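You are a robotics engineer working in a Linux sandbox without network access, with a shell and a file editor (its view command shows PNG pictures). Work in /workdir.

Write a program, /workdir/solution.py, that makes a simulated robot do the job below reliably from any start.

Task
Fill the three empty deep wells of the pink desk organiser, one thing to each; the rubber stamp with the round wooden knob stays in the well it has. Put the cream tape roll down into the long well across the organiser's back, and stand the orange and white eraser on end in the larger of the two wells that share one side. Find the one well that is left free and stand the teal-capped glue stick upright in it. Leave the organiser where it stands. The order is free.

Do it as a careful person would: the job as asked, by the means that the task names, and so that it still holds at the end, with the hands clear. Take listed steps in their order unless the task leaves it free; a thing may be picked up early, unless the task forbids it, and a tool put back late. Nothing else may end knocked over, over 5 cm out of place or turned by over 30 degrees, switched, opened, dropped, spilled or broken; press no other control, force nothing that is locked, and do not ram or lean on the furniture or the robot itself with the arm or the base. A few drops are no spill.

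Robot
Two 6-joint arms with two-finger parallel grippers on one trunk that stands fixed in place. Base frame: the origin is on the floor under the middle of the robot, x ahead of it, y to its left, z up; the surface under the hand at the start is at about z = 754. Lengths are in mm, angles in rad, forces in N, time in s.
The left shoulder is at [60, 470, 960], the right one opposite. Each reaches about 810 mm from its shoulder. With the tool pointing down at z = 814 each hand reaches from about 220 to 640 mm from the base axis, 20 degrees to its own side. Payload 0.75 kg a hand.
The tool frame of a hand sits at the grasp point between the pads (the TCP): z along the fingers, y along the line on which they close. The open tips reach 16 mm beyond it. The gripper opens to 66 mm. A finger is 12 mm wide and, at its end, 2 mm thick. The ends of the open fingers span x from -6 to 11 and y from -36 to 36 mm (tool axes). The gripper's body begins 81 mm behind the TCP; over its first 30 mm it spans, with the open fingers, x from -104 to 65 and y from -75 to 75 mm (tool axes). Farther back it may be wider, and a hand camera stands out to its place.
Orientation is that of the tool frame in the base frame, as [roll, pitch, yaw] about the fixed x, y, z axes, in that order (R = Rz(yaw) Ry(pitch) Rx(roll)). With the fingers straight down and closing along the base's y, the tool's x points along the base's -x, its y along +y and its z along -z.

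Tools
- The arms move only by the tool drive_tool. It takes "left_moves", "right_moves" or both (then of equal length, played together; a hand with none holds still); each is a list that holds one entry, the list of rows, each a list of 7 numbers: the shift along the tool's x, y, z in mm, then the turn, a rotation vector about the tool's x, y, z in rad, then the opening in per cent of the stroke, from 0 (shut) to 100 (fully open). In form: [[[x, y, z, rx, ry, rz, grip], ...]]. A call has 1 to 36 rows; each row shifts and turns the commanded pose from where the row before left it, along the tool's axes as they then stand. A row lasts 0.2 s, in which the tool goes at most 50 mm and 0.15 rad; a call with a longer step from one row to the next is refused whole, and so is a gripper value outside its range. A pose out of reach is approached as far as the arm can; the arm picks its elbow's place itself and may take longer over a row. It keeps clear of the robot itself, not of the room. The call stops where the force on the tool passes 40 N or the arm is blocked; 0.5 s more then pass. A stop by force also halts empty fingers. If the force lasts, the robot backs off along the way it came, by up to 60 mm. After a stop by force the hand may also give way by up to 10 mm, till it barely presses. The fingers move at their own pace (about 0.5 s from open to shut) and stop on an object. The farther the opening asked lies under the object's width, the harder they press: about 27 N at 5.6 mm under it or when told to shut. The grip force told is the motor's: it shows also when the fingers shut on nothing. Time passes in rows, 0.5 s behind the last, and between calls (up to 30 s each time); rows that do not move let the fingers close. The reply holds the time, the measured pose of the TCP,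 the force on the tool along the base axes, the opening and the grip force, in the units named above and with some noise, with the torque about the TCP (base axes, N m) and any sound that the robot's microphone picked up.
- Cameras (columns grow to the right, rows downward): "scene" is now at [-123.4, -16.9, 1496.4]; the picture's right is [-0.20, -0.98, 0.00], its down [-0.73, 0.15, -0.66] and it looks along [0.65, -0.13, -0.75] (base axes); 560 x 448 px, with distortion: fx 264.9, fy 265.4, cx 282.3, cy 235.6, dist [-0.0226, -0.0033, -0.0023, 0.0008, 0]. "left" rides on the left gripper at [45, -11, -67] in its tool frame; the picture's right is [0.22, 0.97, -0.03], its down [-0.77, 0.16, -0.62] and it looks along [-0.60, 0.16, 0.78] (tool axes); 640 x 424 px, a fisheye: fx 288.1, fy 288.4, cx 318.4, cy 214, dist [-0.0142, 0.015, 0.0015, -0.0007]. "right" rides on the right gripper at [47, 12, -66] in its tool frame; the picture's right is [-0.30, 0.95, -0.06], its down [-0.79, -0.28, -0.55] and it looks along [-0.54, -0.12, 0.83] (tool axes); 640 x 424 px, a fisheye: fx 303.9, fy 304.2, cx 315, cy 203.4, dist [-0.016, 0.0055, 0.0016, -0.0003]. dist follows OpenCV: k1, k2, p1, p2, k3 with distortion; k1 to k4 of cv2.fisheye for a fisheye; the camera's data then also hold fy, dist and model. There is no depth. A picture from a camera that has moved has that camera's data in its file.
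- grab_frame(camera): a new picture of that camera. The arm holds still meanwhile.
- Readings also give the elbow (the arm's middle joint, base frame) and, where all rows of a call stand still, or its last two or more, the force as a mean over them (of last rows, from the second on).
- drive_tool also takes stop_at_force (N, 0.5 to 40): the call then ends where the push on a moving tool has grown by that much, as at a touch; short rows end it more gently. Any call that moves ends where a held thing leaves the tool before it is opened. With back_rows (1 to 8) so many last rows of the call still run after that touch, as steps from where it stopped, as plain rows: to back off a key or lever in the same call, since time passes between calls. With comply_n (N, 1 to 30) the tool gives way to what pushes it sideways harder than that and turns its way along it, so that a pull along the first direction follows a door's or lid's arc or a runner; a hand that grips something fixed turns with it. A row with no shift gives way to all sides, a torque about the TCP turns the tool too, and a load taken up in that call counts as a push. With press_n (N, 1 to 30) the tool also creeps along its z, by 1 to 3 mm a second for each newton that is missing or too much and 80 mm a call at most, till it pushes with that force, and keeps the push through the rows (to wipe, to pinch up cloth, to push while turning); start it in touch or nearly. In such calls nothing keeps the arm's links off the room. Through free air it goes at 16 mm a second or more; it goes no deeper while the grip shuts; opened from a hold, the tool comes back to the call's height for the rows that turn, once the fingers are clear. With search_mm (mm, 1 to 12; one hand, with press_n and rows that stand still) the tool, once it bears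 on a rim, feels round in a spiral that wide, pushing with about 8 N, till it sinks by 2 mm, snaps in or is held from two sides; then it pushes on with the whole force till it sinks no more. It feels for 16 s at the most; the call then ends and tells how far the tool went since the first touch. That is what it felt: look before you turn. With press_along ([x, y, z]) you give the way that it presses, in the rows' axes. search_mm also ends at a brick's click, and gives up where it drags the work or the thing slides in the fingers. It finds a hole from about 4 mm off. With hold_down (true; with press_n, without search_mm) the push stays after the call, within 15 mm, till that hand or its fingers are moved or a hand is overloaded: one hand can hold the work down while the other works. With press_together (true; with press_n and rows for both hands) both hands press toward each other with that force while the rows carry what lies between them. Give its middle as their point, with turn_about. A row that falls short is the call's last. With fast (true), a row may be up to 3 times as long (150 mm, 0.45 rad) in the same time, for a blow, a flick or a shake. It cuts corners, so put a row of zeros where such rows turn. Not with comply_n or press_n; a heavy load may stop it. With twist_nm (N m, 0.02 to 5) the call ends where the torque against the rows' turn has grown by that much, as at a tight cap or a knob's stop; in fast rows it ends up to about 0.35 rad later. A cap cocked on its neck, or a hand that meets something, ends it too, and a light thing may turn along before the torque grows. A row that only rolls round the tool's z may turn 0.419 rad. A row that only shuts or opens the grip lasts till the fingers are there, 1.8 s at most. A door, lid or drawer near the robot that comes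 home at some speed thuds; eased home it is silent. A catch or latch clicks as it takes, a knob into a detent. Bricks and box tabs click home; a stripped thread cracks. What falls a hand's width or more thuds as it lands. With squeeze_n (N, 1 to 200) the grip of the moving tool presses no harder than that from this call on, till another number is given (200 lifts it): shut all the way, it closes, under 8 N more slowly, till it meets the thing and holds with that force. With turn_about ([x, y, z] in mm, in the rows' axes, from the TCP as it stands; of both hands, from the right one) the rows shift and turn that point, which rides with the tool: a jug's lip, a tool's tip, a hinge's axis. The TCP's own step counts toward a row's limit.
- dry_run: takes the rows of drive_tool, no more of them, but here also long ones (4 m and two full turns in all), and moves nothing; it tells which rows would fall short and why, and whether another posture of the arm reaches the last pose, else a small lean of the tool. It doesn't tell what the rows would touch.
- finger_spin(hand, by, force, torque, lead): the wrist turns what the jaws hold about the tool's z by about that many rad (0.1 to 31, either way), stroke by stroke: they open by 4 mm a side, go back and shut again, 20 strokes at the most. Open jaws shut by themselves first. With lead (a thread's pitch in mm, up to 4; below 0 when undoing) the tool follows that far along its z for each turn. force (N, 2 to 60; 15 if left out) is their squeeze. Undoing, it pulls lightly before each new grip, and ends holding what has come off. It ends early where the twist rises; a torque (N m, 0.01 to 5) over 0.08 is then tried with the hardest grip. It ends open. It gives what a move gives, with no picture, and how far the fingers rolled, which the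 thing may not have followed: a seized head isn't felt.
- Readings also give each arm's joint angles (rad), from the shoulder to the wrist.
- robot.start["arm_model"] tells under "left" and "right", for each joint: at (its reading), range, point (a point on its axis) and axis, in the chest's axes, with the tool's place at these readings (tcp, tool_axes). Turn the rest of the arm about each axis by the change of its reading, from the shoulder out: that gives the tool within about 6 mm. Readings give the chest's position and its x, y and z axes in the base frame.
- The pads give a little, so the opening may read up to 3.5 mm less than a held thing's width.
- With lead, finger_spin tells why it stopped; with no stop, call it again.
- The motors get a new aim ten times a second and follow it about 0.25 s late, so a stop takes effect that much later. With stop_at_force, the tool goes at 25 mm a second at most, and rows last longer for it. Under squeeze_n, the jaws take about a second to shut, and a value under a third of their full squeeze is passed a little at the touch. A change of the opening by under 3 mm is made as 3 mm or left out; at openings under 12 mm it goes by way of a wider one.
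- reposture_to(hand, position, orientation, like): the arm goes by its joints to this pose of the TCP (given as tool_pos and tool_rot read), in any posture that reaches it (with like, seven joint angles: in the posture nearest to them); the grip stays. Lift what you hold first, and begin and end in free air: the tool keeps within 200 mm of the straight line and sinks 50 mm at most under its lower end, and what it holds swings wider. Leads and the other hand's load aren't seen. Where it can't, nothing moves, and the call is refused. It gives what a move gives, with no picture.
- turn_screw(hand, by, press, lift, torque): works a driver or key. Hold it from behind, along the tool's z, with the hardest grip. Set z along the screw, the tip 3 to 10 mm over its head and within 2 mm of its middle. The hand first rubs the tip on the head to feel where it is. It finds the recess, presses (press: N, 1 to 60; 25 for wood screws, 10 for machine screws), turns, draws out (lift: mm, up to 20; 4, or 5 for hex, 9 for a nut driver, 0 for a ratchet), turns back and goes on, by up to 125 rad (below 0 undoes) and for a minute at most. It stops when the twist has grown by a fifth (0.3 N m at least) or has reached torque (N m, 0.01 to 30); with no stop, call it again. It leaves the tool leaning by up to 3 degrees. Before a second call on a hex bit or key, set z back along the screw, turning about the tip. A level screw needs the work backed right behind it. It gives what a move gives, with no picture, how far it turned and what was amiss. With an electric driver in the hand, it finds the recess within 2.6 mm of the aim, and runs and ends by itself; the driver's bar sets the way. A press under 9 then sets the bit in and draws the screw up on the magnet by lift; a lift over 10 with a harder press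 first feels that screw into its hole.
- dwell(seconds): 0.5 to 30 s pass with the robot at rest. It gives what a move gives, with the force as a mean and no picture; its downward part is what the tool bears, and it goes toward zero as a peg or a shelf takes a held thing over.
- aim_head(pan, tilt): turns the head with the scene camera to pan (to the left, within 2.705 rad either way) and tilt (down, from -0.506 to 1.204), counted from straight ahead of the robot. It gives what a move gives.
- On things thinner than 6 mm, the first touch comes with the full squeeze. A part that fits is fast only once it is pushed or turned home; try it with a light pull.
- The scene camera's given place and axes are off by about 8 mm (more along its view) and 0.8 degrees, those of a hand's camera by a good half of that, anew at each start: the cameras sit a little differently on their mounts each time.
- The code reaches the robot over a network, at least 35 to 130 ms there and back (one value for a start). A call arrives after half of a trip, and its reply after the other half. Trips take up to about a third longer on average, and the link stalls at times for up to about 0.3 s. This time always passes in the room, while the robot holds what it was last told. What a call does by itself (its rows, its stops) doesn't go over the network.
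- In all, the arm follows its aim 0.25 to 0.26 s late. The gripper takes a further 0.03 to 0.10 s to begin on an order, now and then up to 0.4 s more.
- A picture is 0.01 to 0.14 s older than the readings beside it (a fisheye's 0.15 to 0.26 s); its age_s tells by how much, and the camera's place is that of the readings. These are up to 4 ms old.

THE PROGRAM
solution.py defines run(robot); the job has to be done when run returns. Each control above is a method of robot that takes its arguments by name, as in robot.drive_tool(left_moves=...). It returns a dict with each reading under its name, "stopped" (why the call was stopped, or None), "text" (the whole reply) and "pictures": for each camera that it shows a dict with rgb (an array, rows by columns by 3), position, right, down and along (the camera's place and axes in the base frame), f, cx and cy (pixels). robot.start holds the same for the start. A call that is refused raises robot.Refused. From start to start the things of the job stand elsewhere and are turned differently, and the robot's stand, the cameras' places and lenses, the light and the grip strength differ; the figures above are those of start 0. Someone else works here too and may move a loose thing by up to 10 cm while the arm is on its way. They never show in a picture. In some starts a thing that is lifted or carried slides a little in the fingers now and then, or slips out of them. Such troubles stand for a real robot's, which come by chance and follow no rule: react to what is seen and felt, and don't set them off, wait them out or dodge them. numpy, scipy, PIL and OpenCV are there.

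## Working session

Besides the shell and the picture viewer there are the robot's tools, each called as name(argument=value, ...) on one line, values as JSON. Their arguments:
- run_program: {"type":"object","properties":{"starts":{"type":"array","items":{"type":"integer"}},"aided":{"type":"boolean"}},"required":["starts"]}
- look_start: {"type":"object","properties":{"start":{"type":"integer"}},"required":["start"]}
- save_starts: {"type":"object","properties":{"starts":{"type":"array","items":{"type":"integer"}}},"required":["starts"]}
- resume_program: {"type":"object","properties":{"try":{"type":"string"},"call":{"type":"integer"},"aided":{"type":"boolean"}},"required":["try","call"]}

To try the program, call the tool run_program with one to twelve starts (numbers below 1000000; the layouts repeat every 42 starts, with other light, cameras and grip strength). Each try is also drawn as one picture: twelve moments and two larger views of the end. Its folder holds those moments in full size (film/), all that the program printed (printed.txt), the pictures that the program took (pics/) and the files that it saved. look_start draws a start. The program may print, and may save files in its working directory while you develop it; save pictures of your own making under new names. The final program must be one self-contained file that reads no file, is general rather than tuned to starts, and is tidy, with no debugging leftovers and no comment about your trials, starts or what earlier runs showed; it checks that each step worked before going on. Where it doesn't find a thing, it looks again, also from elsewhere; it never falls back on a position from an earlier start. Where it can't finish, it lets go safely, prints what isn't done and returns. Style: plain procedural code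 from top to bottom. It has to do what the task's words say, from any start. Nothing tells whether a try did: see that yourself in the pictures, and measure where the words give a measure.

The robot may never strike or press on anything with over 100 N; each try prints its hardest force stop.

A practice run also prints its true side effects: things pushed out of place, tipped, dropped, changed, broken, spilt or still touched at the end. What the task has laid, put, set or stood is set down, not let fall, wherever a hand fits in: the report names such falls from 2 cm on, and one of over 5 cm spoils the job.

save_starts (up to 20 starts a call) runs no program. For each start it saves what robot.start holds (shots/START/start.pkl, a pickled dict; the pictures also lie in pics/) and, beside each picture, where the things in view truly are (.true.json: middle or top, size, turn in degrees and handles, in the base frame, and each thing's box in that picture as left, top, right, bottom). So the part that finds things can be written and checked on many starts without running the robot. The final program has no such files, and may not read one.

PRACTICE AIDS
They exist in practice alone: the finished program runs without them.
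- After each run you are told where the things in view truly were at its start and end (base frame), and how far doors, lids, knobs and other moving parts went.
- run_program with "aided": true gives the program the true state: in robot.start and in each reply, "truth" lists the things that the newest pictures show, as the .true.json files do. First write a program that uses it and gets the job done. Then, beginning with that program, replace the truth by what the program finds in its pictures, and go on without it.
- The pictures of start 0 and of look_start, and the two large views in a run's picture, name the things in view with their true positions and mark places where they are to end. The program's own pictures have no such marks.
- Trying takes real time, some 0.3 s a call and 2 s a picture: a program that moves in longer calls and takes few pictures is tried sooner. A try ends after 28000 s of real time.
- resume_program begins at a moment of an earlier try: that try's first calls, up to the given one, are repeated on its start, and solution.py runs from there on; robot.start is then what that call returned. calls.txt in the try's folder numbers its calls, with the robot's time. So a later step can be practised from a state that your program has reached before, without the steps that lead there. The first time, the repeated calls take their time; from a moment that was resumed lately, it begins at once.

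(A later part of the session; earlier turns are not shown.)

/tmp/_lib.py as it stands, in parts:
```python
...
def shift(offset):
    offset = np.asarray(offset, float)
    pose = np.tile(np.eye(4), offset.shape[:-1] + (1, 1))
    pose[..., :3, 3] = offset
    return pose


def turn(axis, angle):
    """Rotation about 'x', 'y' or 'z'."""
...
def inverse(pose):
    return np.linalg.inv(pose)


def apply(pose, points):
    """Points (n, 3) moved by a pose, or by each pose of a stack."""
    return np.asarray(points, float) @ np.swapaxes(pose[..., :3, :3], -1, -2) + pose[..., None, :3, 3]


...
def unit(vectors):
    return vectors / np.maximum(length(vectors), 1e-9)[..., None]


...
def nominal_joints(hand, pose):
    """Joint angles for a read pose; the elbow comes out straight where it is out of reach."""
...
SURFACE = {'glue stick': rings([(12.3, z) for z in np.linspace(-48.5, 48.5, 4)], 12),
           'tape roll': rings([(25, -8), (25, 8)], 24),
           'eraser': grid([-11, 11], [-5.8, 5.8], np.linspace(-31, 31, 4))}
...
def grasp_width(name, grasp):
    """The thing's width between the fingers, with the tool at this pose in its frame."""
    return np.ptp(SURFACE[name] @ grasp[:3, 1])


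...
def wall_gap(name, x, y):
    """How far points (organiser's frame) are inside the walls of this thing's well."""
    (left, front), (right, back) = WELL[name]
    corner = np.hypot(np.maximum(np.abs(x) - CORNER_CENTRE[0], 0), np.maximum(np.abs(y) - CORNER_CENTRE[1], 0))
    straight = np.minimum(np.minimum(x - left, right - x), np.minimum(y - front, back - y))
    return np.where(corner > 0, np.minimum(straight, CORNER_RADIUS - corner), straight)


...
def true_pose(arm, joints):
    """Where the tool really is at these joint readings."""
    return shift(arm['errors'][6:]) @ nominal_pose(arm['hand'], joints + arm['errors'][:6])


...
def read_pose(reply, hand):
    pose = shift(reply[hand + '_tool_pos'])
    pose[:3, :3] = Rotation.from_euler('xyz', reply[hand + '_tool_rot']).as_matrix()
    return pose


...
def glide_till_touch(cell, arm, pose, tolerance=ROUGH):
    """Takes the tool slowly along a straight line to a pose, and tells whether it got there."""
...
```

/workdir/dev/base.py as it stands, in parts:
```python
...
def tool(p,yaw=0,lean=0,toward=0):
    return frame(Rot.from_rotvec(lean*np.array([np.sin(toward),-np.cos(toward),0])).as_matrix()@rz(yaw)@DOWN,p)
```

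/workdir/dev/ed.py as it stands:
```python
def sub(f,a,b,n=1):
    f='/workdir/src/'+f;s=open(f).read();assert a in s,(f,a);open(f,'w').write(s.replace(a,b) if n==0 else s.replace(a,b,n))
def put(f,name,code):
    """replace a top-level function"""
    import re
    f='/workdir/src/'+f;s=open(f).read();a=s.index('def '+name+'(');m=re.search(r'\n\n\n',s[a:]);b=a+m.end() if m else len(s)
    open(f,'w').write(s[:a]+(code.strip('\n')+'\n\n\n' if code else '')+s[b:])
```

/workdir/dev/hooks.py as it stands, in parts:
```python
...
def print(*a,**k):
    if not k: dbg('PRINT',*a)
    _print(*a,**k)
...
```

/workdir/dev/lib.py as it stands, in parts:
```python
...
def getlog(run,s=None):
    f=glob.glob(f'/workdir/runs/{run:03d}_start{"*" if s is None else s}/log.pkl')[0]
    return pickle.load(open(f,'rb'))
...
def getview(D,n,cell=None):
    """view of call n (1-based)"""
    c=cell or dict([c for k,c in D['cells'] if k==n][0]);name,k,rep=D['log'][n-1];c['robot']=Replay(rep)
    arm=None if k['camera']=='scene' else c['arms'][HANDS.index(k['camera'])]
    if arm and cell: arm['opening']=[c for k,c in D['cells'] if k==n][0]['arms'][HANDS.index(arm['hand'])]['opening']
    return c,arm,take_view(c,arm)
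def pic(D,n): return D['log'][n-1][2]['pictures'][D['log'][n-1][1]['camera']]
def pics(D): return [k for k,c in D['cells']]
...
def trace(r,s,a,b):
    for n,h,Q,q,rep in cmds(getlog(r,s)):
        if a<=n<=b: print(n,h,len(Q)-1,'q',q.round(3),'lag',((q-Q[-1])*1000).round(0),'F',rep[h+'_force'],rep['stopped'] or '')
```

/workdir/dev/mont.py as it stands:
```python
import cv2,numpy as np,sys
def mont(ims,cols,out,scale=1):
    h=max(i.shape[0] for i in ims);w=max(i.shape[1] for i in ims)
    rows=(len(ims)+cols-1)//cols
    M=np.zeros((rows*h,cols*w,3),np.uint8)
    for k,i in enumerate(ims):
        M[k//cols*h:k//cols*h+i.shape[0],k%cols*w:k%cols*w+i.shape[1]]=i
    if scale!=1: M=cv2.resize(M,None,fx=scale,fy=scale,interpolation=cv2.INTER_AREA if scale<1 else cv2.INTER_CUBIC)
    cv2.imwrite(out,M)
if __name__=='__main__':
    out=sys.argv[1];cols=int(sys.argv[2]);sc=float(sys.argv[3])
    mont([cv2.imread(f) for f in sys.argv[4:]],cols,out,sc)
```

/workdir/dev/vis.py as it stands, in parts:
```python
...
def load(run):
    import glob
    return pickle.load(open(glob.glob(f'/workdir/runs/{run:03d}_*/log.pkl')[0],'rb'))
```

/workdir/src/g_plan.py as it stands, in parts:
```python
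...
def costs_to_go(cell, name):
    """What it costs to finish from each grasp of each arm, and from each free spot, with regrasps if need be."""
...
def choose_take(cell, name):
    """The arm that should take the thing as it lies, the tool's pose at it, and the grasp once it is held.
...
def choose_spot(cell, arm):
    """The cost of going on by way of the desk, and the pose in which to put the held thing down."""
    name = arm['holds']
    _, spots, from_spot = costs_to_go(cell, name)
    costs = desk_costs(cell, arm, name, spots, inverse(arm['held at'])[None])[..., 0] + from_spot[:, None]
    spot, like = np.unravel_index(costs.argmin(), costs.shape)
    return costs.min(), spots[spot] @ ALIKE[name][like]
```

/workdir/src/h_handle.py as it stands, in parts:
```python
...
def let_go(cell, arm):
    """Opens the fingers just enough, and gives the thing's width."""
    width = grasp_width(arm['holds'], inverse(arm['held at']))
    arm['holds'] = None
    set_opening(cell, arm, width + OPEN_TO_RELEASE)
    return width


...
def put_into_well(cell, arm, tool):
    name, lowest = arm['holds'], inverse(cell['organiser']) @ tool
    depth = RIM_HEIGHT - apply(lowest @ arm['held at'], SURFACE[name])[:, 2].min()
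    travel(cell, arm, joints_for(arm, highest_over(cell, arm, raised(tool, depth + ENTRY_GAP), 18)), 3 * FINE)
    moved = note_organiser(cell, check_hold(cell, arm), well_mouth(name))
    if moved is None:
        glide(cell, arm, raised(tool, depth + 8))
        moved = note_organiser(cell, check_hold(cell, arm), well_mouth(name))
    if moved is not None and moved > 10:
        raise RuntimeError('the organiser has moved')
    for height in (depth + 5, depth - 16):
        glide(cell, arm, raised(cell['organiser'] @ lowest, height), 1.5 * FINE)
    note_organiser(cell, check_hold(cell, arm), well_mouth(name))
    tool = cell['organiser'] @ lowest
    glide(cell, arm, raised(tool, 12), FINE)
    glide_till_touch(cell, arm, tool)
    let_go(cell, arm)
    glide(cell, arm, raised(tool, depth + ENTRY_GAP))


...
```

View /workdir/runs/016_start111/film.png

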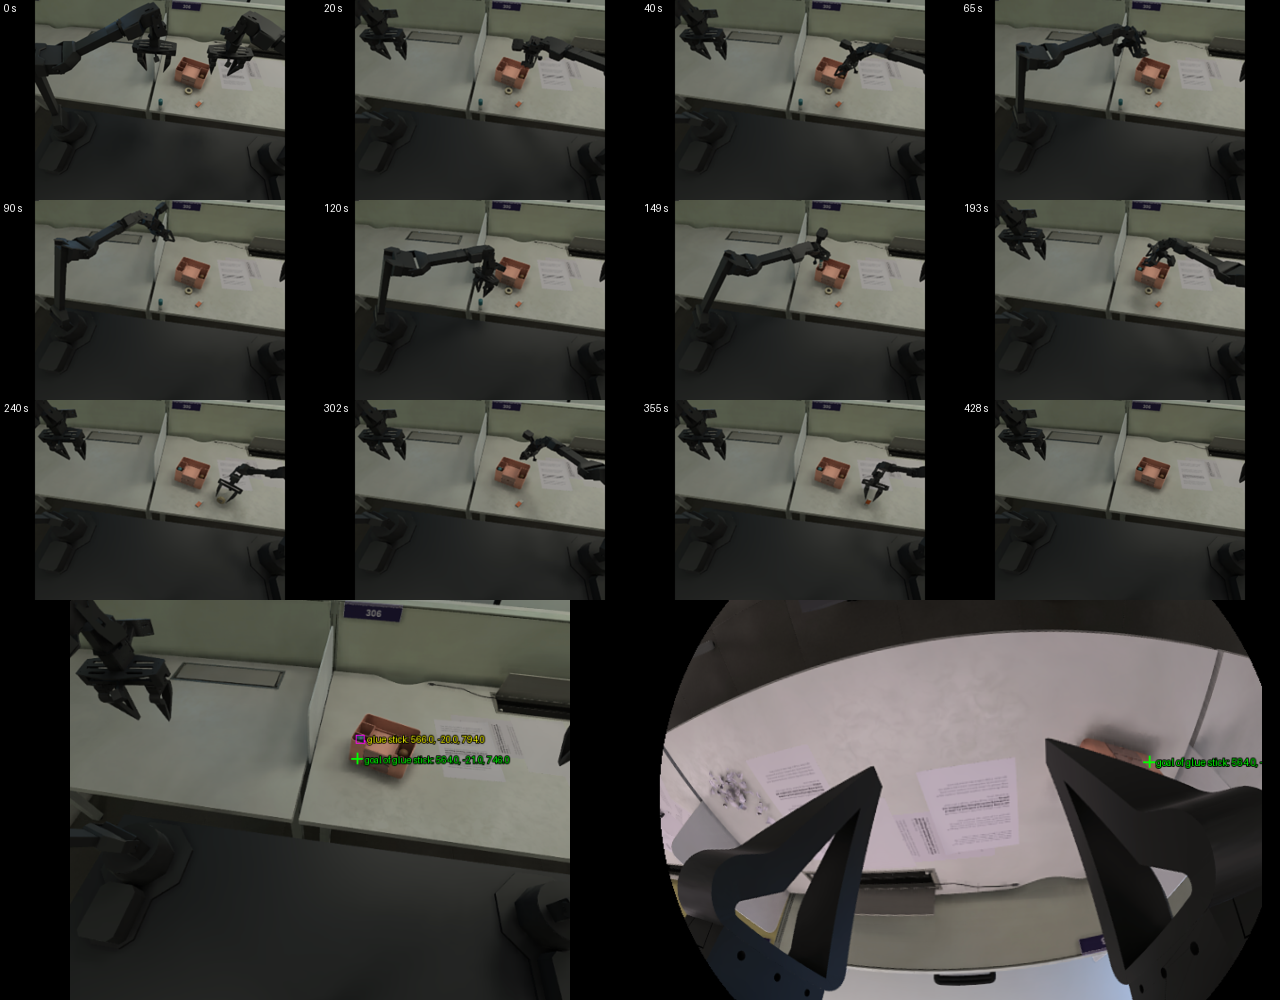

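```bash
cd /workdir/dev && export OMP_NUM_THREADS=1 && cat rel.py; cat > rel2.py <<'E'
from lib import *
import re
for f in sorted(sum([glob.glob(f'/workdir/runs/{int(r):03d}_*/log.pkl') for r in sys.argv[1:]],[])):
    D=pickle.load(open(f,'rb'));name='eraser'
    cs=[(n,c) for n,c in D['cells'] if any(a['holds']==name for a in c['arms'])]
    n,c=cs[-1];arm=[a for a in c['arms'] if a['holds']][0];h=arm['hand']
    t0=[t for t in D['log'][n-1][2].get('truth') or [] if t['name']==name]
    m=n
    while D['log'][m][1][h+'_moves'][0][0][6]==0: m+=1
    q=nominal_joints(h,read_pose(D['log'][m-1][2],h));q2=nominal_joints(h,read_pose(D['log'][m][2],h))
    O=[cc for k,cc in D['cells'] if k>n][0]['organiser']
    T=inverse(O)@true_pose(arm,q);P=T@arm['held at']
    up=P[:3,2]*np.sign(P[2,2]);thin=unit(P[:3,1]*[1,1,0])
    S=apply(P,SURFACE[name]);g=[]
    for s in (1,-1):
        d=np.arange(0,50,.5);X=S[None]+s*d[:,None,None]*thin;g.append(d[(wall_gap(name,X[...,0],X[...,1]).min(1)<0).argmax()])
    if g[0]>g[1]: thin=-thin;g=g[::-1]
    Tl={}
    for a,k,r in D['log']:
        for t in r.get('truth') or []: Tl[t['name']]=t
    e=Tl[name];o=Tl['desk organiser'];OO=shift(np.array(o['centre'])-[0,0,50])@turn('z',np.radians(o['yaw']))
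    mv=(apply(inverse(OO),[e['centre']])[0]-P[:3,3])@thin
    print(f[14:-8].ljust(13),h[0],'w %.0f'%grasp_width(name,inverse(arm['held at'])),'lean %2.0f'%np.degrees(np.arccos(-T[2,2])),'drop %2.0f'%(S[:,2].min()-4),'gaps %4.1f %4.1f'%tuple(g),'tilt to near %4.1f'%np.degrees(up@thin),'true',t0 and t0[0].get('tilt'),'end',e.get('tilt'),'moved %.1f'%mv)
print(t0)
E
python3 rel2.py 13 14 15 16
```

```text
from lib import *
name=[k for k in NAMES if k[0]==sys.argv[1]][0]
for f in sorted(sum([glob.glob(f'/workdir/runs/{int(r):03d}_*/log.pkl') for r in sys.argv[2:]],[])):
    D=pickle.load(open(f,'rb'));last=None;pr={}
    for n,(a,k,r) in enumerate(D['log'],1):
        t=([t for t in r.get('truth') or [] if t['name']==name] or [None])[0]
        if a=='drive_tool':
            h='left' if 'left_moves' in k else 'right'
            if h in pr and pr[h][h+'_grasp_force']>10 and r[h+'_grasp_force']<5 and last and t and last['centre']!=t['centre'] and r[h+'_tool_pos'][2]>825 and last['centre'][2]-t['centre'][2]>3:
                T=read_pose(r,h);y=T[:3,1];d=np.array(t['centre'])-last['centre']
                print(f[14:-8],n,'w %.0f'%pr[h][h+'_grip_width'],'lean %.0f'%np.degrees(np.arccos(-T[2,2])),'drop',-d[2],'along y %.0f across %.0f'%(d[:2]@y[:2],d[0]*y[1]-d[1]*y[0]),'tilt',last['tilt'],t['tilt'],'tool moved',(np.array(r[h+'_tool_pos'])-pr[h][h+'_tool_pos']).round(1))
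            pr[h]=r
        last=t or last
013_start2    l w 12 lean 30 drop 25 gaps 17.5 19.0 tilt to near -0.2 true 90 end 90 moved -0.4
013_start22   l w 12 lean  5 drop 10 gaps 20.0 21.5 tilt to near -0.1 true 90 end 90 moved 0.5
013_start24   l w 12 lean  0 drop 10 gaps 21.0 21.5 tilt to near -0.1 true 89 end 90 moved -0.6
013_start4    l w 12 lean  0 drop  7 gaps 20.0 22.5 tilt to near -0.1 true 90 end 90 moved -0.7
013_start5    l w 12 lean 15 drop  9 gaps 19.0 22.0 tilt to near -0.5 true 90 end 90 moved -2.1
013_start69   r w 22 lean 50 drop 41 gaps 15.5 17.0 tilt to near -0.4 true 93 end 111 moved -8.2
014_start10   l w 12 lean 35 drop 33 gaps 14.5 23.5 tilt to near -0.6 true 90 end 90 moved -1.1
014_start11   l w 12 lean 20 drop 15 gaps 21.0 21.0 tilt to near -0.1 true 91 end 90 moved 0.0
014_start13   l w 12 lean 25 drop 16 gaps 19.5 22.0 tilt to near -0.5 true 91 end 90 moved -1.8
014_start14   l w 12 lean 10 drop 13 gaps 20.5 22.0 tilt to near  0.0 true 90 end 90 moved 0.7
014_start15   l w 12 lean 35 drop 25 gaps 19.0 22.0 tilt to near -0.3 true 91 end 90 moved -4.3
014_start16   l w 12 lean 14 drop 19 gaps 16.5 19.5 tilt to near -0.4 true 90 end 90 moved -1.0
014_start17   l w 12 lean  0 drop  8 gaps 20.5 21.0 tilt to near  0.1 true 90 end 90 moved 0.1
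014_start19   l w 12 lean 30 drop 25 gaps 16.5 19.0 tilt to near  0.1 true 89 end 90 moved -2.8
014_start7    l w 12 lean 15 drop 12 gaps 20.0 21.5 tilt to near -0.1 true 90 end 90 moved -1.4
014_start9    l w 12 lean 31 drop 19 gaps 20.5 21.5 tilt to near  0.1 true 90 end 113 moved 8.0
015_start20   l w 12 lean  0 drop  2 gaps 20.0 22.0 tilt to near -0.2 true 91 end 90 moved 0.4
015_start21   l w 12 lean 15 drop 13 gaps 17.5 19.0 tilt to near -0.0 true 90 end 90 moved 0.3
015_start25   l w 12 lean 10 drop 11 gaps 18.0 18.5 tilt to near  0.1 true 90 end 90 moved 0.6
015_start28   l w 12 lean 20 drop 13 gaps 18.0 18.5 tilt to near -0.1 true 90 end 90 moved 0.6
015_start30   l w 12 lean  0 drop  4 gaps 20.0 21.5 tilt to near -0.0 true 90 end 90 moved -1.0
015_start31   l w 12 lean 25 drop 15 gaps 13.0 20.5 tilt to near  0.3 true 90 end 90 moved 0.1
015_start32   l w 12 lean 10 drop 17 gaps 19.5 22.0 tilt to near  0.0 true 90 end 90 moved 3.2
015_start33   l w 12 lean 25 drop 12 gaps 19.5 22.0 tilt to near -0.2 true 91 end 90 moved -1.9
015_start34   l w 12 lean  0 drop  4 gaps 21.0 21.0 tilt to near  0.0 true 90 end 90 moved -0.3
015_start35   l w 12 lean 19 drop 14 gaps 17.0 18.0 tilt to near  0.2 true 91 end 90 moved 1.6
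015_start36   l w 12 lean  5 drop  7 gaps 20.0 22.0 tilt to near -0.2 true 91 end 90 moved 1.2
015_start37   l w 12 lean  0 drop  2 gaps 20.5 21.5 tilt to near -0.1 true 90 end 90 moved -0.9
016_start107  r w 12 lean 35 drop 26 gaps  5.5 15.5 tilt to near  0.0 true 90 end 90 moved -2.6
016_start111  r w 12 lean 45 drop 36 gaps 18.5 19.5 tilt to near -0.0 true 90 end 90 moved -1.4
016_start113  l w 12 lean 25 drop 27 gaps  9.5 14.0 tilt to near  0.5 true 90 end 90 moved -3.6
016_start38   l w 12 lean 21 drop 29 gaps 10.0 12.5 tilt to near  0.8 true 90 end 112 moved 7.9
016_start39   l w 12 lean  0 drop  3 gaps 20.5 22.0 tilt to near -0.2 true 90 end 90 moved -1.0
016_start40   l w 12 lean  1 drop -1 gaps 18.5 22.5 tilt to near -0.6 true 90 end 90 moved -0.9
016_start41   l w 12 lean 35 drop 21 gaps 10.5 22.5 tilt to near -0.1 true 89 end 90 moved 1.7
016_start51   l w 12 lean 30 drop 16 gaps 20.5 21.5 tilt to near  0.1 true 90 end 90 moved -0.4
016_start84   l w 12 lean 20 drop 14 gaps 16.0 19.5 tilt to near  0.0 true 89 end 90 moved 1.0
016_start96   l w 12 lean 30 drop 19 gaps 18.0 18.5 tilt to near -0.2 true 90 end 90 moved -0.7
[{'name': 'eraser', 'centre': [615.0, 124.0, 859.0], 'size': [62.0, 22.0, 12.0], 'yaw': 15.0, 'tilt': 90, 'foot_top_z': [828.0, 890.0]}]
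```

```bash
cd /workdir/runs && for r in 016_start38 016_start113 016_start107 015_start32 014_start9; do echo $r; tac $r/debug.txt | sed '/way in eraser/q' | tac | grep -v track | cut -c1-150 | head -9; done; cd ../dev; python3 - <<'E'
from lib import *
D=getlog(16,38);P=pics(D);print(P[-6:])
mont([pic(D,n)['rgb'][...,::-1] for n in P[-3:]],3,'/tmp/m.png',.75)
trace(16,38,P[-2],P[-1])
E
```

```text
016_start38
[154] way in eraser cost 60 lean 20 drop 21 at [-79.4  -1.6  56. ]
[158] organiser off 0.8
[160] glide left calls 2 err [-0.7  1.3 -1.8] [ 4.4 -0.8 -0.2] F [19.0, -15.6, -2.9] z 172.3 push 8.5
[162] glide left calls 2 err [-1.  -0.2  0.1] [-0.9  5.4  2.2] F [-5.6, 5.2, 2.4] z 151.3 push 9.5
[163] organiser off 0.5
[168] glide left calls 5 err [ 0.1  0.1 -1.6] [-3.9 -3.8  1.2] F [9.1, -8.2, -6.0] z 104.3 push 9.5
[169] glide left calls 1 err [ 2.1 -1.8  8.4] [-12.9   6.6  -7.3] F [3.7, -1.9, 5.1] z 92.3 push 9.2
[170] opening 15.1 -> 14.5 0.1 []
[171] glide left calls 1 err [ 0.9  0.2 -4. ] [ 9.2 -0.2  4.5] F [-2.4, 2.9, -8.6] z 179.3 push 4.1
016_start113
[130] way in eraser cost 76 lean 24 drop 23 at [-79.9  -0.5  58. ]
[134] organiser off 0.5
[136] glide left calls 2 err [-0.4 -0.6 -0.8] [-0.8  1.  -5.5] F [13.9, -11.3, -3.7] z 173.0 push 5.1
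[139] glide left calls 3 err [-0.5 -0.3 -1.2] [ 0.4 -2.4  1.4] F [22.0, -18.2, -0.5] z 152.0 push 2.6
[140] organiser off 0.3
[143] glide left calls 3 err [ 0.  -0.3 -0.7] [-0.4  2.2  1.7] F [14.3, -11.4, -4.0] z 107.0 push 1.3
[144] glide left calls 1 err [ 0.8 -1.   3.8] [-8.6  4.1 -0.6] F [1.8, -1.7, 4.7] z 95.0 push 4.2
[145] opening 15.1 -> 15.3 0.1 []
[146] glide left calls 1 err [-1.5  2.1 -5.3] [18.9 -6.8  9. ] F [-3.7, 3.7, -8.0] z 180.0 push 6.3
016_start107
[158] way in eraser cost 69 lean -35 drop 22 at [-81.    2.7  57.5]
[162] organiser off 2.0
[163] glide right calls 1 err [-1.2 -1.6 -1.4] [-1.7  8.9  0.5] F [8.8, 10.4, 4.9] z 173.6 push 2.6
[169] glide right calls 6 err [-0.2  0.5  2.6] [ -0.  -15.1  -6. ] F [11.7, 13.3, -4.3] z 152.6 push 2.9
[170] organiser off 0.7
[172] glide right calls 2 err [ 1.3 -0.7 -0.6] [-1.1 -0.3 -2.2] F [-10.0, -13.5, 2.5] z 107.1 push 4.6
[173] glide right calls 1 err [0.3 1.9 3.4] [-0.2 -5.8 -1.8] F [-0.2, -1.1, 4.7] z 95.1 push 4.1
[174] opening 15.1 -> 15.3 0.0 []
[175] glide right calls 1 err [ 0.3 -0.8 -8.4] [ 5.3 13.3 -1.6] F [3.1, 3.7, -6.6] z 180.6 push 8.6
015_start32
[154] way in eraser cost 46 lean 10 drop 16 at [-71.4  -4.7  51.2]
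[157] organiser off 0.5
[158] glide left calls 1 err [ 0.7 -0.2  1.2] [-3.1 -3.2 -3.7] F [4.2, -3.3, 6.7] z 172.5 push 1.5
[159] glide left calls 1 err [ 0.4 -0.2 -0.6] [-2.5  1.1 -2.9] F [0.4, -0.2, 3.2] z 151.5 push 0.7
[160] organiser off 0.2
[161] glide left calls 1 err [ 0.  -0.1  0.4] [ 2.5  1.9 -1.1] F [4.8, -3.9, 5.4] z 99.7 push 0.4
[162] glide left calls 1 err [ 1.1 -0.1  1.2] [ 0.1 -1.9  0.3] F [4.0, -2.9, 5.1] z 87.7 push 1.7
[163] opening 15.1 -> 15.7 0.0 []
[164] glide left calls 1 err [-0.9  0.7 -5.5] [7.2 7.5 0.9] F [-3.7, 3.2, -8.9] z 179.5 push 5.6
014_start9
[174] way in eraser cost 28 lean -30 drop 19 at [-69.1  -5.   53.9]
[177] organiser off 0.1
[179] glide left calls 2 err [-0.2  0.3 -1.8] [-3.5  0.3  5.7] F [-11.9, 3.6, 0.8] z 175.2 push 1.4
[180] glide left calls 1 err [-0.2 -0.9  0.3] [6.2 7.8 2.4] F [-6.5, 0.8, 3.2] z 154.2 push 0.9
[181] organiser off 0.2
[182] glide left calls 1 err [1.  0.8 1. ] [-3.5 -6.4 -2.9] F [0.9, 0.2, 4.8] z 105.1 push 1.7
[183] glide left calls 1 err [ 0.  -0.7  0.4] [-1.6 -5.4  0.9] F [5.1, -0.8, 6.5] z 93.1 push 1.0
[184] opening 15.1 -> 15.4 0.1 []
[185] glide left calls 1 err [-1.6  1.8 -4.9] [ 8.8 10.1 -5.3] F [-1.3, 0.0, -8.3] z 182.2 push 5.7
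[143, 151, 154, 158, 163, 174]
164 left 13 q [ 0.735  0.835  0.995 -0.392  1.082 -2.033] lag [  6.  -8. -12.  -3.   6.   2.] F [3.6, -3.8, 5.9] 
165 left 5 q [ 0.732  0.843  0.993 -0.381  1.084 -2.04 ] lag [  3.  -3. -15.  -1.  10.  -5.] F [-8.4, 7.9, 3.2] 
166 left 5 q [ 0.732  0.843  0.991 -0.378  1.087 -2.039] lag [  4.  37. -16.  -1.  16.  -4.] F [2.7, -2.4, -5.8] 
167 left 5 q [ 0.733  0.841  0.997 -0.376  1.079 -2.036] lag [  5.  39. -11.   2.  11.  -1.] F [-6.1, 4.1, -7.6] 
168 left 5 q [ 0.732  0.839  0.996 -0.381  1.076 -2.039] lag [  4.  43. -11.   4.   8.  -3.] F [9.1, -8.2, -6.0] 
169 left 6 q [ 0.734  0.843  0.998 -0.389  1.058 -2.024] lag [ -1.  -5. -18.   6.  11.  -3.] F [3.7, -1.9, 5.1] 
170 left 3 q [ 0.735  0.845  1.001 -0.39   1.059 -2.024] lag [ -0.  -3. -16.   5.  11.  -4.] F [-11.1, 11.5, 1.8] 
171 left 19 q [ 0.735  0.792  0.84  -0.369  1.28  -2.103] lag [  1.  47. -15.  -2.  11.   0.] F [-2.4, 2.9, -8.6] 
172 left 3 q [ 0.735  0.79   0.839 -0.364  1.281 -2.102] lag [  1.  46. -15.   3.  12.   2.] F [0.6, -1.2, -7.6] 
173 left 10 q [ 0.871  0.684  1.007 -0.623  1.274 -1.727] lag [ 4.  3. -6.  1.  7. -9.] F [-12.2, 13.1, -2.9] 
```

View /tmp/m.png

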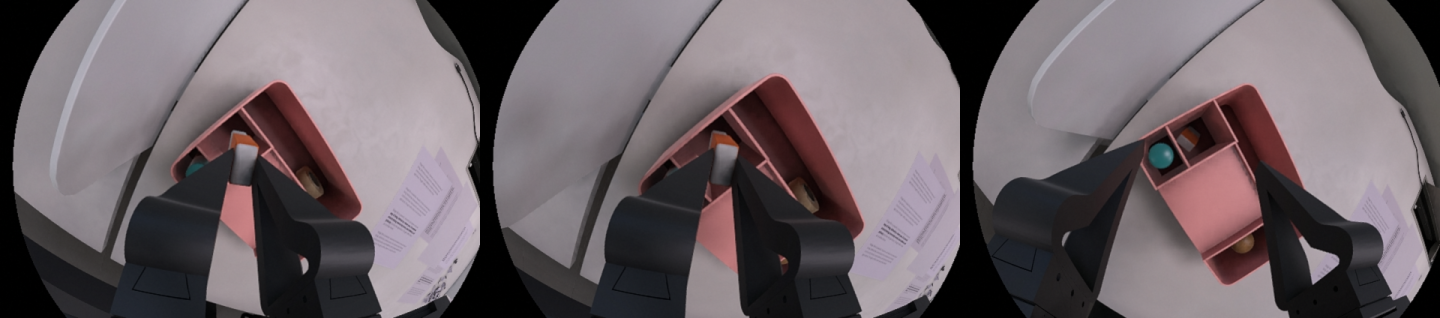

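```bash
cd /workdir/runs && grep -h "PRINT" 01[3-6]_*/debug.txt | sed 's/^\[[0-9]*\] //' | sort | uniq -c | sort -rn; grep "seen glue stick" */debug.txt | grep -v "not seen" | grep -v "up \[ *-\?0\. *-\?0\. *1\.\]" | cut -c1-170 | tail -20; grep "glue stick slipped" */debug.txt; ls | tr '\n' ' '
```

```text
      6 PRINT Setback: the tape roll slid in the fingers.
      6 PRINT Setback: the eraser slipped out of the fingers.
      5 PRINT Setback: the tape roll has moved.
      4 PRINT Setback: the eraser has moved.
      3 PRINT Setback: the left hand is held back.
      3 PRINT Setback: the glue stick has moved.
      2 PRINT Setback: the glue stick slipped out of the fingers.
      2 PRINT Setback: the eraser is not where it was.
      1 PRINT Setback: the tape roll is not where it was.
      1 PRINT Setback: the glue stick slid in the fingers.
      1 PRINT Setback: the eraser slid in the fingers.
      1 PRINT Setback: the eraser is nowhere in view.
014_start10/debug.txt:[68] seen glue stick [463.1 -75.2 755.5] up [ 0.  1. -0.] yaw -12 vs truth [-0.1 -2.8  0.3] 0.5s
014_start10/debug.txt:[70] seen glue stick [462.7 -76.5 755.5] up [-0.  1.  0.] yaw -12 vs truth [-0.5 -4.1  0.3] 0.3s
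014_start10/debug.txt:[95] seen glue stick [ 423.  -138.9  755.5] up [-0.  1.  0.] yaw -180 vs truth [  1.9 -60.    0.3] 0.1s
014_start10/debug.txt:[98] seen glue stick [422.7 -80.9 755.5] up [-0.  1.  0.] yaw -1 vs truth [ 1.6 -2.1  0.3] 0.1s
014_start10/debug.txt:[101] seen glue stick [ 422.8 -139.1  755.5] up [0. 1. 0.] yaw 180 vs truth [  1.7 -60.2   0.3] 0.0s
014_start10/debug.txt:[117] seen glue stick [ 422.3 -138.9  755.5] up [-0.  1.  0.] yaw 180 vs truth [  1.2 -60.    0.3] 0.6s
014_start10/debug.txt:[120] seen glue stick [423.3 -79.  755.5] up [0. 1. 0.] yaw -2 vs truth [ 2.2 -0.1  0.3] 0.1s
014_start10/debug.txt:[123] seen glue stick [ 422.6 -140.2  755.5] up [-0.  1.  0.] yaw -179 vs truth [  1.5 -61.4   0.3] 0.0s
014_start10/debug.txt:[137] seen glue stick [ 423.5 -139.1  755.5] up [-0.  1.  0.] yaw -179 vs truth [  2.5 -60.2   0.3] 0.8s
014_start10/debug.txt:[140] seen glue stick [422.9 -82.8 755.5] up [0. 1. 0.] yaw 1 vs truth [ 1.8 -4.   0.3] 0.5s
014_start10/debug.txt:[143] seen glue stick [ 423.1 -139.1  755.5] up [0. 1. 0.] yaw -180 vs truth [  2.  -60.3   0.3] 0.0s
014_start10/debug.txt:[158] seen glue stick [423.5 -78.6 755.5] up [ 0.  1. -0.] yaw -0 vs truth [2.4 0.2 0.3] 0.1s
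014_start10/debug.txt:[160] seen glue stick [ 423.6 -138.9  755.5] up [-0.  1.  0.] yaw -179 vs truth [  2.5 -60.1   0.3] 0.0s
014_start10/debug.txt:[163] seen glue stick [422.9 -82.6 755.5] up [-0.  1. -0.] yaw -1 vs truth [ 1.8 -3.8  0.3] 0.1s
014_start10/debug.txt:[42] PRINT Setback: the glue stick slipped out of the fingers.
014_start10/debug.txt:[83] PRINT Setback: the glue stick slipped out of the fingers.
004_start1 005_start1 006_start1 007_start1 008_start26 008_start6 008_start8 009_start18 009_start22 009_start27 009_start3 010_start0 010_start1 011_start0 011_start12 011_start27 011_start29 012_start42 012_start54 012_start60 012_start65 012_start69 012_start71 013_start2 013_start22 013_start24 013_start4 013_start5 013_start69 014_start10 014_start11 014_start13 014_start14 014_start15 014_start16 014_start17 014_start19 014_start7 014_start9 015_start20 015_start21 015_start25 015_start28 015_start30 015_start31 015_start32 015_start33 015_start34 015_start35 015_start36 015_start37 016_start107 016_start111 016_start113 016_start38 016_start39 016_start40 016_start41 016_start51 016_start84 016_start96 
```

```bash
cd /workdir/dev && export OMP_NUM_THREADS=1 && cat > e1.py <<'E'
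from ed import *
sub('h_handle.py','''    glide_till_touch(cell, arm, tool)
    let_go(cell, arm)
''','''    if glide_till_touch(cell, arm, tool) and true_pose(arm, arm['joints'])[2, 3] > tool[2, 3] + 2.5:
        glide_till_touch(cell, arm, tool)
    let_go(cell, arm)
''')
sub('g_plan.py','''    _, spots, from_spot = costs_to_go(cell, name)
''','''    _, spots, from_spot = costs_to_go(cell, name)
    if not len(spots):
        return np.inf, None
''')
E
python3 e1.py; cat > t1.py <<'E'
from lib import *
D=getlog(16,38);c,arm,v=getview(D,154);c['map']=D['cell']['map']*0
print(choose_spot(c,arm))
c,arm,v=getview(D,151);c['map']=D['cell']['map']*0
print(choose_take(c,'eraser')[0]['hand'])
E
python3 t1.py; cd ..; bash build.sh dev
```

```text
(inf, None)
left
1704 solution.py
```

run_program(starts=[10,38,201,202,203,204,205,206,207,208,209,210], aided=true)

```text
start 10: the program ran to its end; ended at 418 s after 184 calls; force stops 0; side effects: none; picture: runs/017_start10/film.png
truly, at the start (base frame, mm): tape roll middle [335.0, -92.0, 754.0], turned -3.0 degrees; glue stick middle [274.0, -20.0, 794.0], turned -97.0 degrees; pink organiser small well top [494.0, 30.0, 750.0], turned -83.0 degrees; eraser middle [349.0, -314.0, 751.0], turned 38.0 degrees; upper drawer of the pink organiser middle [522.0, -41.0, 802.0], slid to 0.0 (shut 0.0, open 72.0); lower drawer of the pink organiser middle [522.0, -41.0, 762.0], slid to 0.0 (shut 0.0, open 72.0); rubber stamp middle [543.0, -112.0, 789.0], turned 7.0 degrees; desk organiser middle [556.0, -37.0, 796.0], turned -83.0 degrees
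truly, at the end (base frame, mm): tape roll middle [613.0, -66.0, 775.0], turned 81.0 degrees; pink organiser long well top [603.0, -29.0, 750.0], turned -83.0 degrees; glue stick middle [494.0, 31.0, 798.0], turned 46.0 degrees; pink organiser small well top [494.0, 31.0, 750.0], turned -83.0 degrees; eraser middle [551.0, 31.0, 781.0], turned -175.0 degrees; pink organiser square well top [541.0, 37.0, 750.0], turned -83.0 degrees
truly, parts that move: upper drawer of the pink organiser slides from 0 (shut) to 72 (open) mm: 0 at the start, 0 to 0 on the way, 0 at the end; lower drawer of the pink organiser slides from 0 (shut) to 72 (open) mm: 0 at the start, 0 to 0 on the way, 0 at the end
Setback: the tape roll has moved.
Setback: the tape roll slid in the fingers.

start 38: the program ran to its end; ended at 396 s after 166 calls; force stops 0; side effects: none; picture: runs/017_start38/film.png
truly, at the start (base frame, mm): tape roll middle [370.0, 65.0, 757.0], turned 41.0 degrees; glue stick middle [253.0, 132.0, 797.0], turned -31.0 degrees; pink organiser small well top [512.0, 147.0, 753.0], turned -113.0 degrees; eraser middle [237.0, -13.0, 755.0], turned 119.0 degrees; rubber stamp middle [481.0, 0.0, 792.0], turned -23.0 degrees; upper drawer of the pink organiser middle [500.0, 72.0, 805.0], slid to 0.0 (shut 0.0, open 72.0); desk organiser middle [531.0, 58.0, 799.0], turned -113.0 degrees; lower drawer of the pink organiser middle [500.0, 72.0, 765.0], slid to 0.0 (shut 0.0, open 72.0)
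truly, at the end (base frame, mm): tape roll middle [541.0, -21.0, 779.0], turned 53.0 degrees; pink organiser long well top [574.0, 37.0, 753.0], turned -114.0 degrees; glue stick middle [512.0, 146.0, 801.0], turned 139.0 degrees; pink organiser small well top [513.0, 145.0, 753.0], turned -114.0 degrees; eraser middle [563.0, 130.0, 784.0], turned -26.0 degrees
truly, parts that move: upper drawer of the pink organiser slides from 0 (shut) to 72 (open) mm: 0 at the start, 0 to 0 on the way, 0 at the end; lower drawer of the pink organiser slides from 0 (shut) to 72 (open) mm: 0 at the start, 0 to 0 on the way, 0 at the end

start 201: the program ran to its end; ended at 387 s after 166 calls; force stops 0; side effects: none; picture: runs/017_start201/film.png
truly, at the start (base frame, mm): tape roll middle [358.0, -72.0, 748.0], turned -145.0 degrees; glue stick middle [348.0, 192.0, 789.0], turned -128.0 degrees; pink organiser small well top [450.0, 34.0, 744.0], turned -91.0 degrees; eraser middle [269.0, -100.0, 746.0], turned -93.0 degrees; upper drawer of the pink organiser middle [467.0, -40.0, 796.0], slid to 0.0 (shut 0.0, open 72.0); desk organiser middle [501.0, -41.0, 790.0], turned -91.0 degrees; lower drawer of the pink organiser middle [467.0, -40.0, 757.0], slid to 0.0 (shut 0.0, open 72.0); rubber stamp middle [477.0, -113.0, 783.0], turned -1.0 degrees
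truly, at the end (base frame, mm): tape roll middle [549.0, -58.0, 769.0], turned -105.0 degrees; pink organiser long well top [548.0, -41.0, 744.0], turned -91.0 degrees; glue stick middle [448.0, 33.0, 793.0], turned -137.0 degrees; pink organiser small well top [449.0, 35.0, 744.0], turned -91.0 degrees; eraser middle [497.0, 27.0, 775.0], turned -6.0 degrees
truly, parts that move: upper drawer of the pink organiser slides from 0 (shut) to 72 (open) mm: 0 at the start, 0 to 0 on the way, 0 at the end; lower drawer of the pink organiser slides from 0 (shut) to 72 (open) mm: 0 at the start, 0 to 0 on the way, 0 at the end

start 202: the program ran to its end; ended at 341 s after 159 calls; force stops 0; side effects: none; picture: runs/017_start202/film.png
truly, at the start (base frame, mm): tape roll middle [319.0, 185.0, 765.0], turned 22.0 degrees; glue stick middle [396.0, 265.0, 805.0], turned -13.0 degrees; pink organiser small well top [425.0, 210.0, 761.0], turned -96.0 degrees; eraser middle [265.0, 49.0, 763.0], turned 0.0 degrees; rubber stamp middle [441.0, 61.0, 800.0], turned -6.0 degrees; upper drawer of the pink organiser middle [437.0, 135.0, 813.0], slid to 0.0 (shut 0.0, open 72.0); desk organiser middle [470.0, 132.0, 807.0], turned -96.0 degrees; lower drawer of the pink organiser middle [437.0, 135.0, 774.0], slid to 0.0 (shut 0.0, open 72.0)
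truly, at the end (base frame, mm): tape roll middle [526.0, 170.0, 787.0], turned 101.0 degrees; pink organiser long well top [518.0, 127.0, 761.0], turned -96.0 degrees; glue stick middle [427.0, 206.0, 809.0], turned 37.0 degrees; pink organiser small well top [425.0, 210.0, 761.0], turned -96.0 degrees; eraser middle [473.0, 206.0, 792.0], turned 160.0 degrees; upper drawer of the pink organiser middle [436.0, 135.0, 813.0], slid to 0.0 (shut 0.0, open 72.0)
truly, parts that move: upper drawer of the pink organiser slides from 0 (shut) to 72 (open) mm: 0 at the start, 0 to 0 on the way, 0 at the end; lower drawer of the pink organiser slides from 0 (shut) to 72 (open) mm: 0 at the start, 0 to 0 on the way, 0 at the end

start 203: the program ran to its end; ended at 462 s after 194 calls; force stops 0; side effects: none; picture: runs/017_start203/film.png
truly, at the start (base frame, mm): tape roll middle [274.0, 102.0, 749.0], turned 60.0 degrees; glue stick middle [238.0, 200.0, 789.0], turned -119.0 degrees; pink organiser small well top [479.0, 70.0, 745.0], turned -108.0 degrees; eraser middle [318.0, -195.0, 747.0], turned 19.0 degrees; rubber stamp middle [462.0, -78.0, 784.0], turned -18.0 degrees; upper drawer of the pink organiser middle [474.0, -6.0, 797.0], slid to 0.0 (shut 0.0, open 72.0); desk organiser middle [506.0, -16.0, 791.0], turned -108.0 degrees; lower drawer of the pink organiser middle [474.0, -6.0, 758.0], slid to 0.0 (shut 0.0, open 72.0); printed sheet middle [581.0, -271.0, 742.0], its own corners [[433.0, -165.0, 741.0], [432.0, -375.0, 743.0], [729.0, -376.0, 750.0], [730.0, -167.0, 741.0]], 100% lying open
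truly, at the end (base frame, mm): tape roll middle [540.0, -60.0, 770.0], turned -69.0 degrees; glue stick middle [478.0, 72.0, 793.0], turned -147.0 degrees; pink organiser small well top [478.0, 73.0, 745.0], turned -108.0 degrees; eraser middle [521.0, 57.0, 776.0], turned -22.0 degrees
truly, parts that move: upper drawer of the pink organiser slides from 0 (shut) to 72 (open) mm: 0 at the start, 0 to 0 on the way, 0 at the end; lower drawer of the pink organiser slides from 0 (shut) to 72 (open) mm: 0 at the start, 0 to 0 on the way, 0 at the end

start 204: the program ran to its end; ended at 373 s after 162 calls; force stops 0; side effects: none; picture: runs/017_start204/film.png
truly, at the start (base frame, mm): tape roll middle [386.0, -13.0, 749.0], turned 74.0 degrees; glue stick middle [439.0, 196.0, 789.0], turned -42.0 degrees; pink organiser small well top [436.0, 74.0, 745.0], turned -76.0 degrees; eraser middle [326.0, -267.0, 747.0], turned -141.0 degrees; upper drawer of the pink organiser middle [471.0, 7.0, 797.0], slid to 0.0 (shut 0.0, open 72.0); desk organiser middle [504.0, 15.0, 791.0], turned -76.0 degrees; lower drawer of the pink organiser middle [471.0, 7.0, 757.0], slid to 0.0 (shut 0.0, open 72.0); rubber stamp middle [500.0, -61.0, 784.0], turned 14.0 degrees
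truly, at the end (base frame, mm): tape roll middle [557.0, 23.0, 770.0], turned -62.0 degrees; glue stick middle [435.0, 76.0, 793.0], turned -35.0 degrees; pink organiser small well top [433.0, 75.0, 745.0], turned -76.0 degrees; eraser middle [481.0, 88.0, 776.0], turned 5.0 degrees
truly, parts that move: upper drawer of the pink organiser slides from 0 (shut) to 72 (open) mm: 0 at the start, 0 to 0 on the way, 0 at the end; lower drawer of the pink organiser slides from 0 (shut) to 72 (open) mm: 0 at the start, 0 to 0 on the way, 0 at the end

start 205: the program ran to its end; ended at 434 s after 190 calls; force stops 0; side effects: none; picture: runs/017_start205/film.png
truly, at the start (base frame, mm): tape roll middle [393.0, 70.0, 760.0], turned -2.0 degrees; glue stick middle [408.0, 260.0, 800.0], turned -4.0 degrees; pink organiser small well top [466.0, 217.0, 756.0], turned -91.0 degrees; eraser middle [254.0, -129.0, 758.0], turned -103.0 degrees; rubber stamp middle [494.0, 70.0, 795.0], turned -1.0 degrees; upper drawer of the pink organiser middle [483.0, 143.0, 808.0], slid to 0.0 (shut 0.0, open 72.0); lower drawer of the pink organiser middle [483.0, 143.0, 768.0], slid to 0.0 (shut 0.0, open 72.0); desk organiser middle [517.0, 142.0, 802.0], turned -91.0 degrees
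truly, at the end (base frame, mm): tape roll middle [560.0, 192.0, 782.0], turned -64.0 degrees; pink organiser long well top [565.0, 144.0, 756.0], turned -91.0 degrees; glue stick middle [466.0, 218.0, 804.0], turned -7.0 degrees; pink organiser small well top [466.0, 219.0, 756.0], turned -91.0 degrees; eraser middle [513.0, 213.0, 787.0], turned -14.0 degrees
truly, parts that move: upper drawer of the pink organiser slides from 0 (shut) to 72 (open) mm: 0 at the start, 0 to 0 on the way, 0 at the end; lower drawer of the pink organiser slides from 0 (shut) to 72 (open) mm: 0 at the start, 0 to 0 on the way, 0 at the end
Setback: the eraser slipped out of the fingers.

start 206: the program ran to its end; ended at 429 s after 190 calls; force stops 0; side effects: none; picture: runs/017_start206/film.png
truly, at the start (base frame, mm): tape roll middle [370.0, 65.0, 757.0], turned 41.0 degrees; glue stick middle [253.0, 132.0, 797.0], turned -31.0 degrees; pink organiser small well top [512.0, 147.0, 753.0], turned -113.0 degrees; eraser middle [237.0, -13.0, 755.0], turned 119.0 degrees; rubber stamp middle [481.0, 0.0, 792.0], turned -23.0 degrees; upper drawer of the pink organiser middle [500.0, 72.0, 805.0], slid to 0.0 (shut 0.0, open 72.0); desk organiser middle [531.0, 58.0, 799.0], turned -113.0 degrees; lower drawer of the pink organiser middle [500.0, 72.0, 765.0], slid to 0.0 (shut 0.0, open 72.0)
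truly, at the end (base frame, mm): tape roll middle [557.0, -11.0, 778.0], turned 53.0 degrees; pink organiser long well top [574.0, 41.0, 753.0], turned -113.0 degrees; glue stick middle [512.0, 144.0, 801.0], turned -177.0 degrees; pink organiser small well top [510.0, 147.0, 753.0], turned -113.0 degrees; eraser middle [558.0, 133.0, 784.0], turned -25.0 degrees
truly, parts that move: upper drawer of the pink organiser slides from 0 (shut) to 72 (open) mm: 0 at the start, 0 to 0 on the way, 0 at the end; lower drawer of the pink organiser slides from 0 (shut) to 72 (open) mm: 0 at the start, 0 to 0 on the way, 0 at the end
Setback: the tape roll slid in the fingers.

start 207: the program ran to its end; ended at 431 s after 198 calls; force stops 0; side effects: none; picture: runs/017_start207/film.png
truly, at the start (base frame, mm): tape roll middle [239.0, -11.0, 767.0], turned -105.0 degrees; glue stick middle [263.0, 165.0, 807.0], turned -36.0 degrees; pink organiser small well top [384.0, 151.0, 763.0], turned -107.0 degrees; eraser middle [278.0, -155.0, 765.0], turned -123.0 degrees; upper drawer of the pink organiser middle [381.0, 75.0, 815.0], slid to 0.0 (shut 0.0, open 72.0); desk organiser middle [413.0, 65.0, 809.0], turned -107.0 degrees; lower drawer of the pink organiser middle [381.0, 75.0, 776.0], slid to 0.0 (shut 0.0, open 72.0); rubber stamp middle [370.0, 2.0, 802.0], turned -17.0 degrees
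truly, at the end (base frame, mm): tape roll middle [471.0, 93.0, 786.0], turned 101.0 degrees; pink organiser long well top [459.0, 52.0, 763.0], turned -107.0 degrees; glue stick middle [385.0, 152.0, 811.0], turned -52.0 degrees; pink organiser small well top [384.0, 152.0, 763.0], turned -107.0 degrees; eraser middle [430.0, 138.0, 794.0], turned -32.0 degrees
truly, parts that move: upper drawer of the pink organiser slides from 0 (shut) to 72 (open) mm: 0 at the start, 0 to 0 on the way, 0 at the end; lower drawer of the pink organiser slides from 0 (shut) to 72 (open) mm: 0 at the start, 0 to 0 on the way, 0 at the end

start 208: the program ran to its end; ended at 396 s after 168 calls; force stops 0; side effects: none; picture: runs/017_start208/film.png
truly, at the start (base frame, mm): tape roll middle [308.0, -14.0, 751.0], turned 2.0 degrees; glue stick middle [329.0, 153.0, 791.0], turned -160.0 degrees; pink organiser small well top [461.0, 187.0, 747.0], turned -101.0 degrees; eraser middle [288.0, -178.0, 748.0], turned 84.0 degrees; upper drawer of the pink organiser middle [465.0, 112.0, 799.0], slid to 0.0 (shut 0.0, open 72.0); rubber stamp middle [462.0, 38.0, 786.0], turned -11.0 degrees; desk organiser middle [498.0, 105.0, 793.0], turned -101.0 degrees; lower drawer of the pink organiser middle [465.0, 112.0, 759.0], slid to 0.0 (shut 0.0, open 72.0); printed sheet middle [594.0, -245.0, 743.0], its own corners [[441.0, -147.0, 743.0], [450.0, -357.0, 744.0], [746.0, -343.0, 751.0], [737.0, -134.0, 743.0]], 100% lying open
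truly, at the end (base frame, mm): tape roll middle [559.0, 141.0, 772.0], turned 77.0 degrees; pink organiser long well top [546.0, 97.0, 747.0], turned -101.0 degrees; glue stick middle [460.0, 188.0, 795.0], turned -171.0 degrees; pink organiser small well top [461.0, 188.0, 747.0], turned -101.0 degrees; eraser middle [507.0, 180.0, 778.0], turned 154.0 degrees
truly, parts that move: upper drawer of the pink organiser slides from 0 (shut) to 72 (open) mm: 0 at the start, 0 to 0 on the way, 0 at the end; lower drawer of the pink organiser slides from 0 (shut) to 72 (open) mm: 0 at the start, 0 to 0 on the way, 0 at the end

start 209: the program ran to its end; ended at 455 s after 206 calls; force stops 0; side effects: none; picture: runs/017_start209/film.png
truly, at the start (base frame, mm): tape roll middle [460.0, -52.0, 762.0], turned 70.0 degrees; glue stick middle [332.0, 119.0, 803.0], turned 41.0 degrees; pink organiser small well top [543.0, 66.0, 758.0], turned -98.0 degrees; eraser middle [410.0, -148.0, 760.0], turned -142.0 degrees; upper drawer of the pink organiser middle [552.0, -9.0, 810.0], slid to 0.0 (shut 0.0, open 72.0); rubber stamp middle [554.0, -83.0, 797.0], turned -8.0 degrees; lower drawer of the pink organiser middle [552.0, -9.0, 771.0], slid to 0.0 (shut 0.0, open 72.0); desk organiser middle [585.0, -14.0, 804.0], turned -98.0 degrees
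truly, at the end (base frame, mm): tape roll middle [620.0, -35.0, 783.0], turned 95.0 degrees; glue stick middle [544.0, 69.0, 807.0], turned 10.0 degrees; pink organiser small well top [544.0, 68.0, 758.0], turned -99.0 degrees; eraser middle [595.0, 54.0, 789.0], turned -14.0 degrees; pink organiser square well top [591.0, 61.0, 758.0], turned -99.0 degrees
truly, parts that move: upper drawer of the pink organiser slides from 0 (shut) to 72 (open) mm: 0 at the start, 0 to 0 on the way, 0 at the end; lower drawer of the pink organiser slides from 0 (shut) to 72 (open) mm: 0 at the start, 0 to 0 on the way, 0 at the end
Setback: the eraser has moved.

start 210: the program ran to its end; ended at 441 s after 210 calls; force stops 0; side effects: none; picture: runs/017_start210/film.png
truly, at the start (base frame, mm): tape roll middle [286.0, 107.0, 762.0], turned 156.0 degrees; glue stick middle [446.0, 67.0, 802.0], turned -37.0 degrees; pink organiser small well top [522.0, 134.0, 758.0], turned -95.0 degrees; eraser middle [441.0, -141.0, 760.0], turned -117.0 degrees; upper drawer of the pink organiser middle [535.0, 59.0, 810.0], slid to 0.0 (shut 0.0, open 72.0); rubber stamp middle [540.0, -14.0, 797.0], turned -5.0 degrees; lower drawer of the pink organiser middle [535.0, 59.0, 770.0], slid to 0.0 (shut 0.0, open 72.0); desk organiser middle [568.0, 56.0, 804.0], turned -95.0 degrees; printed sheet middle [657.0, -275.0, 754.0], its own corners [[505.0, -174.0, 754.0], [511.0, -384.0, 756.0], [808.0, -375.0, 762.0], [802.0, -166.0, 754.0]], 100% lying open
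truly, at the end (base frame, mm): tape roll middle [622.0, 114.0, 783.0], turned -129.0 degrees; pink organiser long well top [615.0, 53.0, 758.0], turned -95.0 degrees; glue stick middle [521.0, 133.0, 806.0], turned -52.0 degrees; pink organiser small well top [521.0, 135.0, 758.0], turned -95.0 degrees; eraser middle [570.0, 130.0, 789.0], turned -22.0 degrees
truly, parts that move: upper drawer of the pink organiser slides from 0 (shut) to 72 (open) mm: 0 at the start, 0 to 0 on the way, 0 at the end; lower drawer of the pink organiser slides from 0 (shut) to 72 (open) mm: 0 at the start, 0 to 0 on the way, 0 at the end
Setback: the eraser has moved.
```

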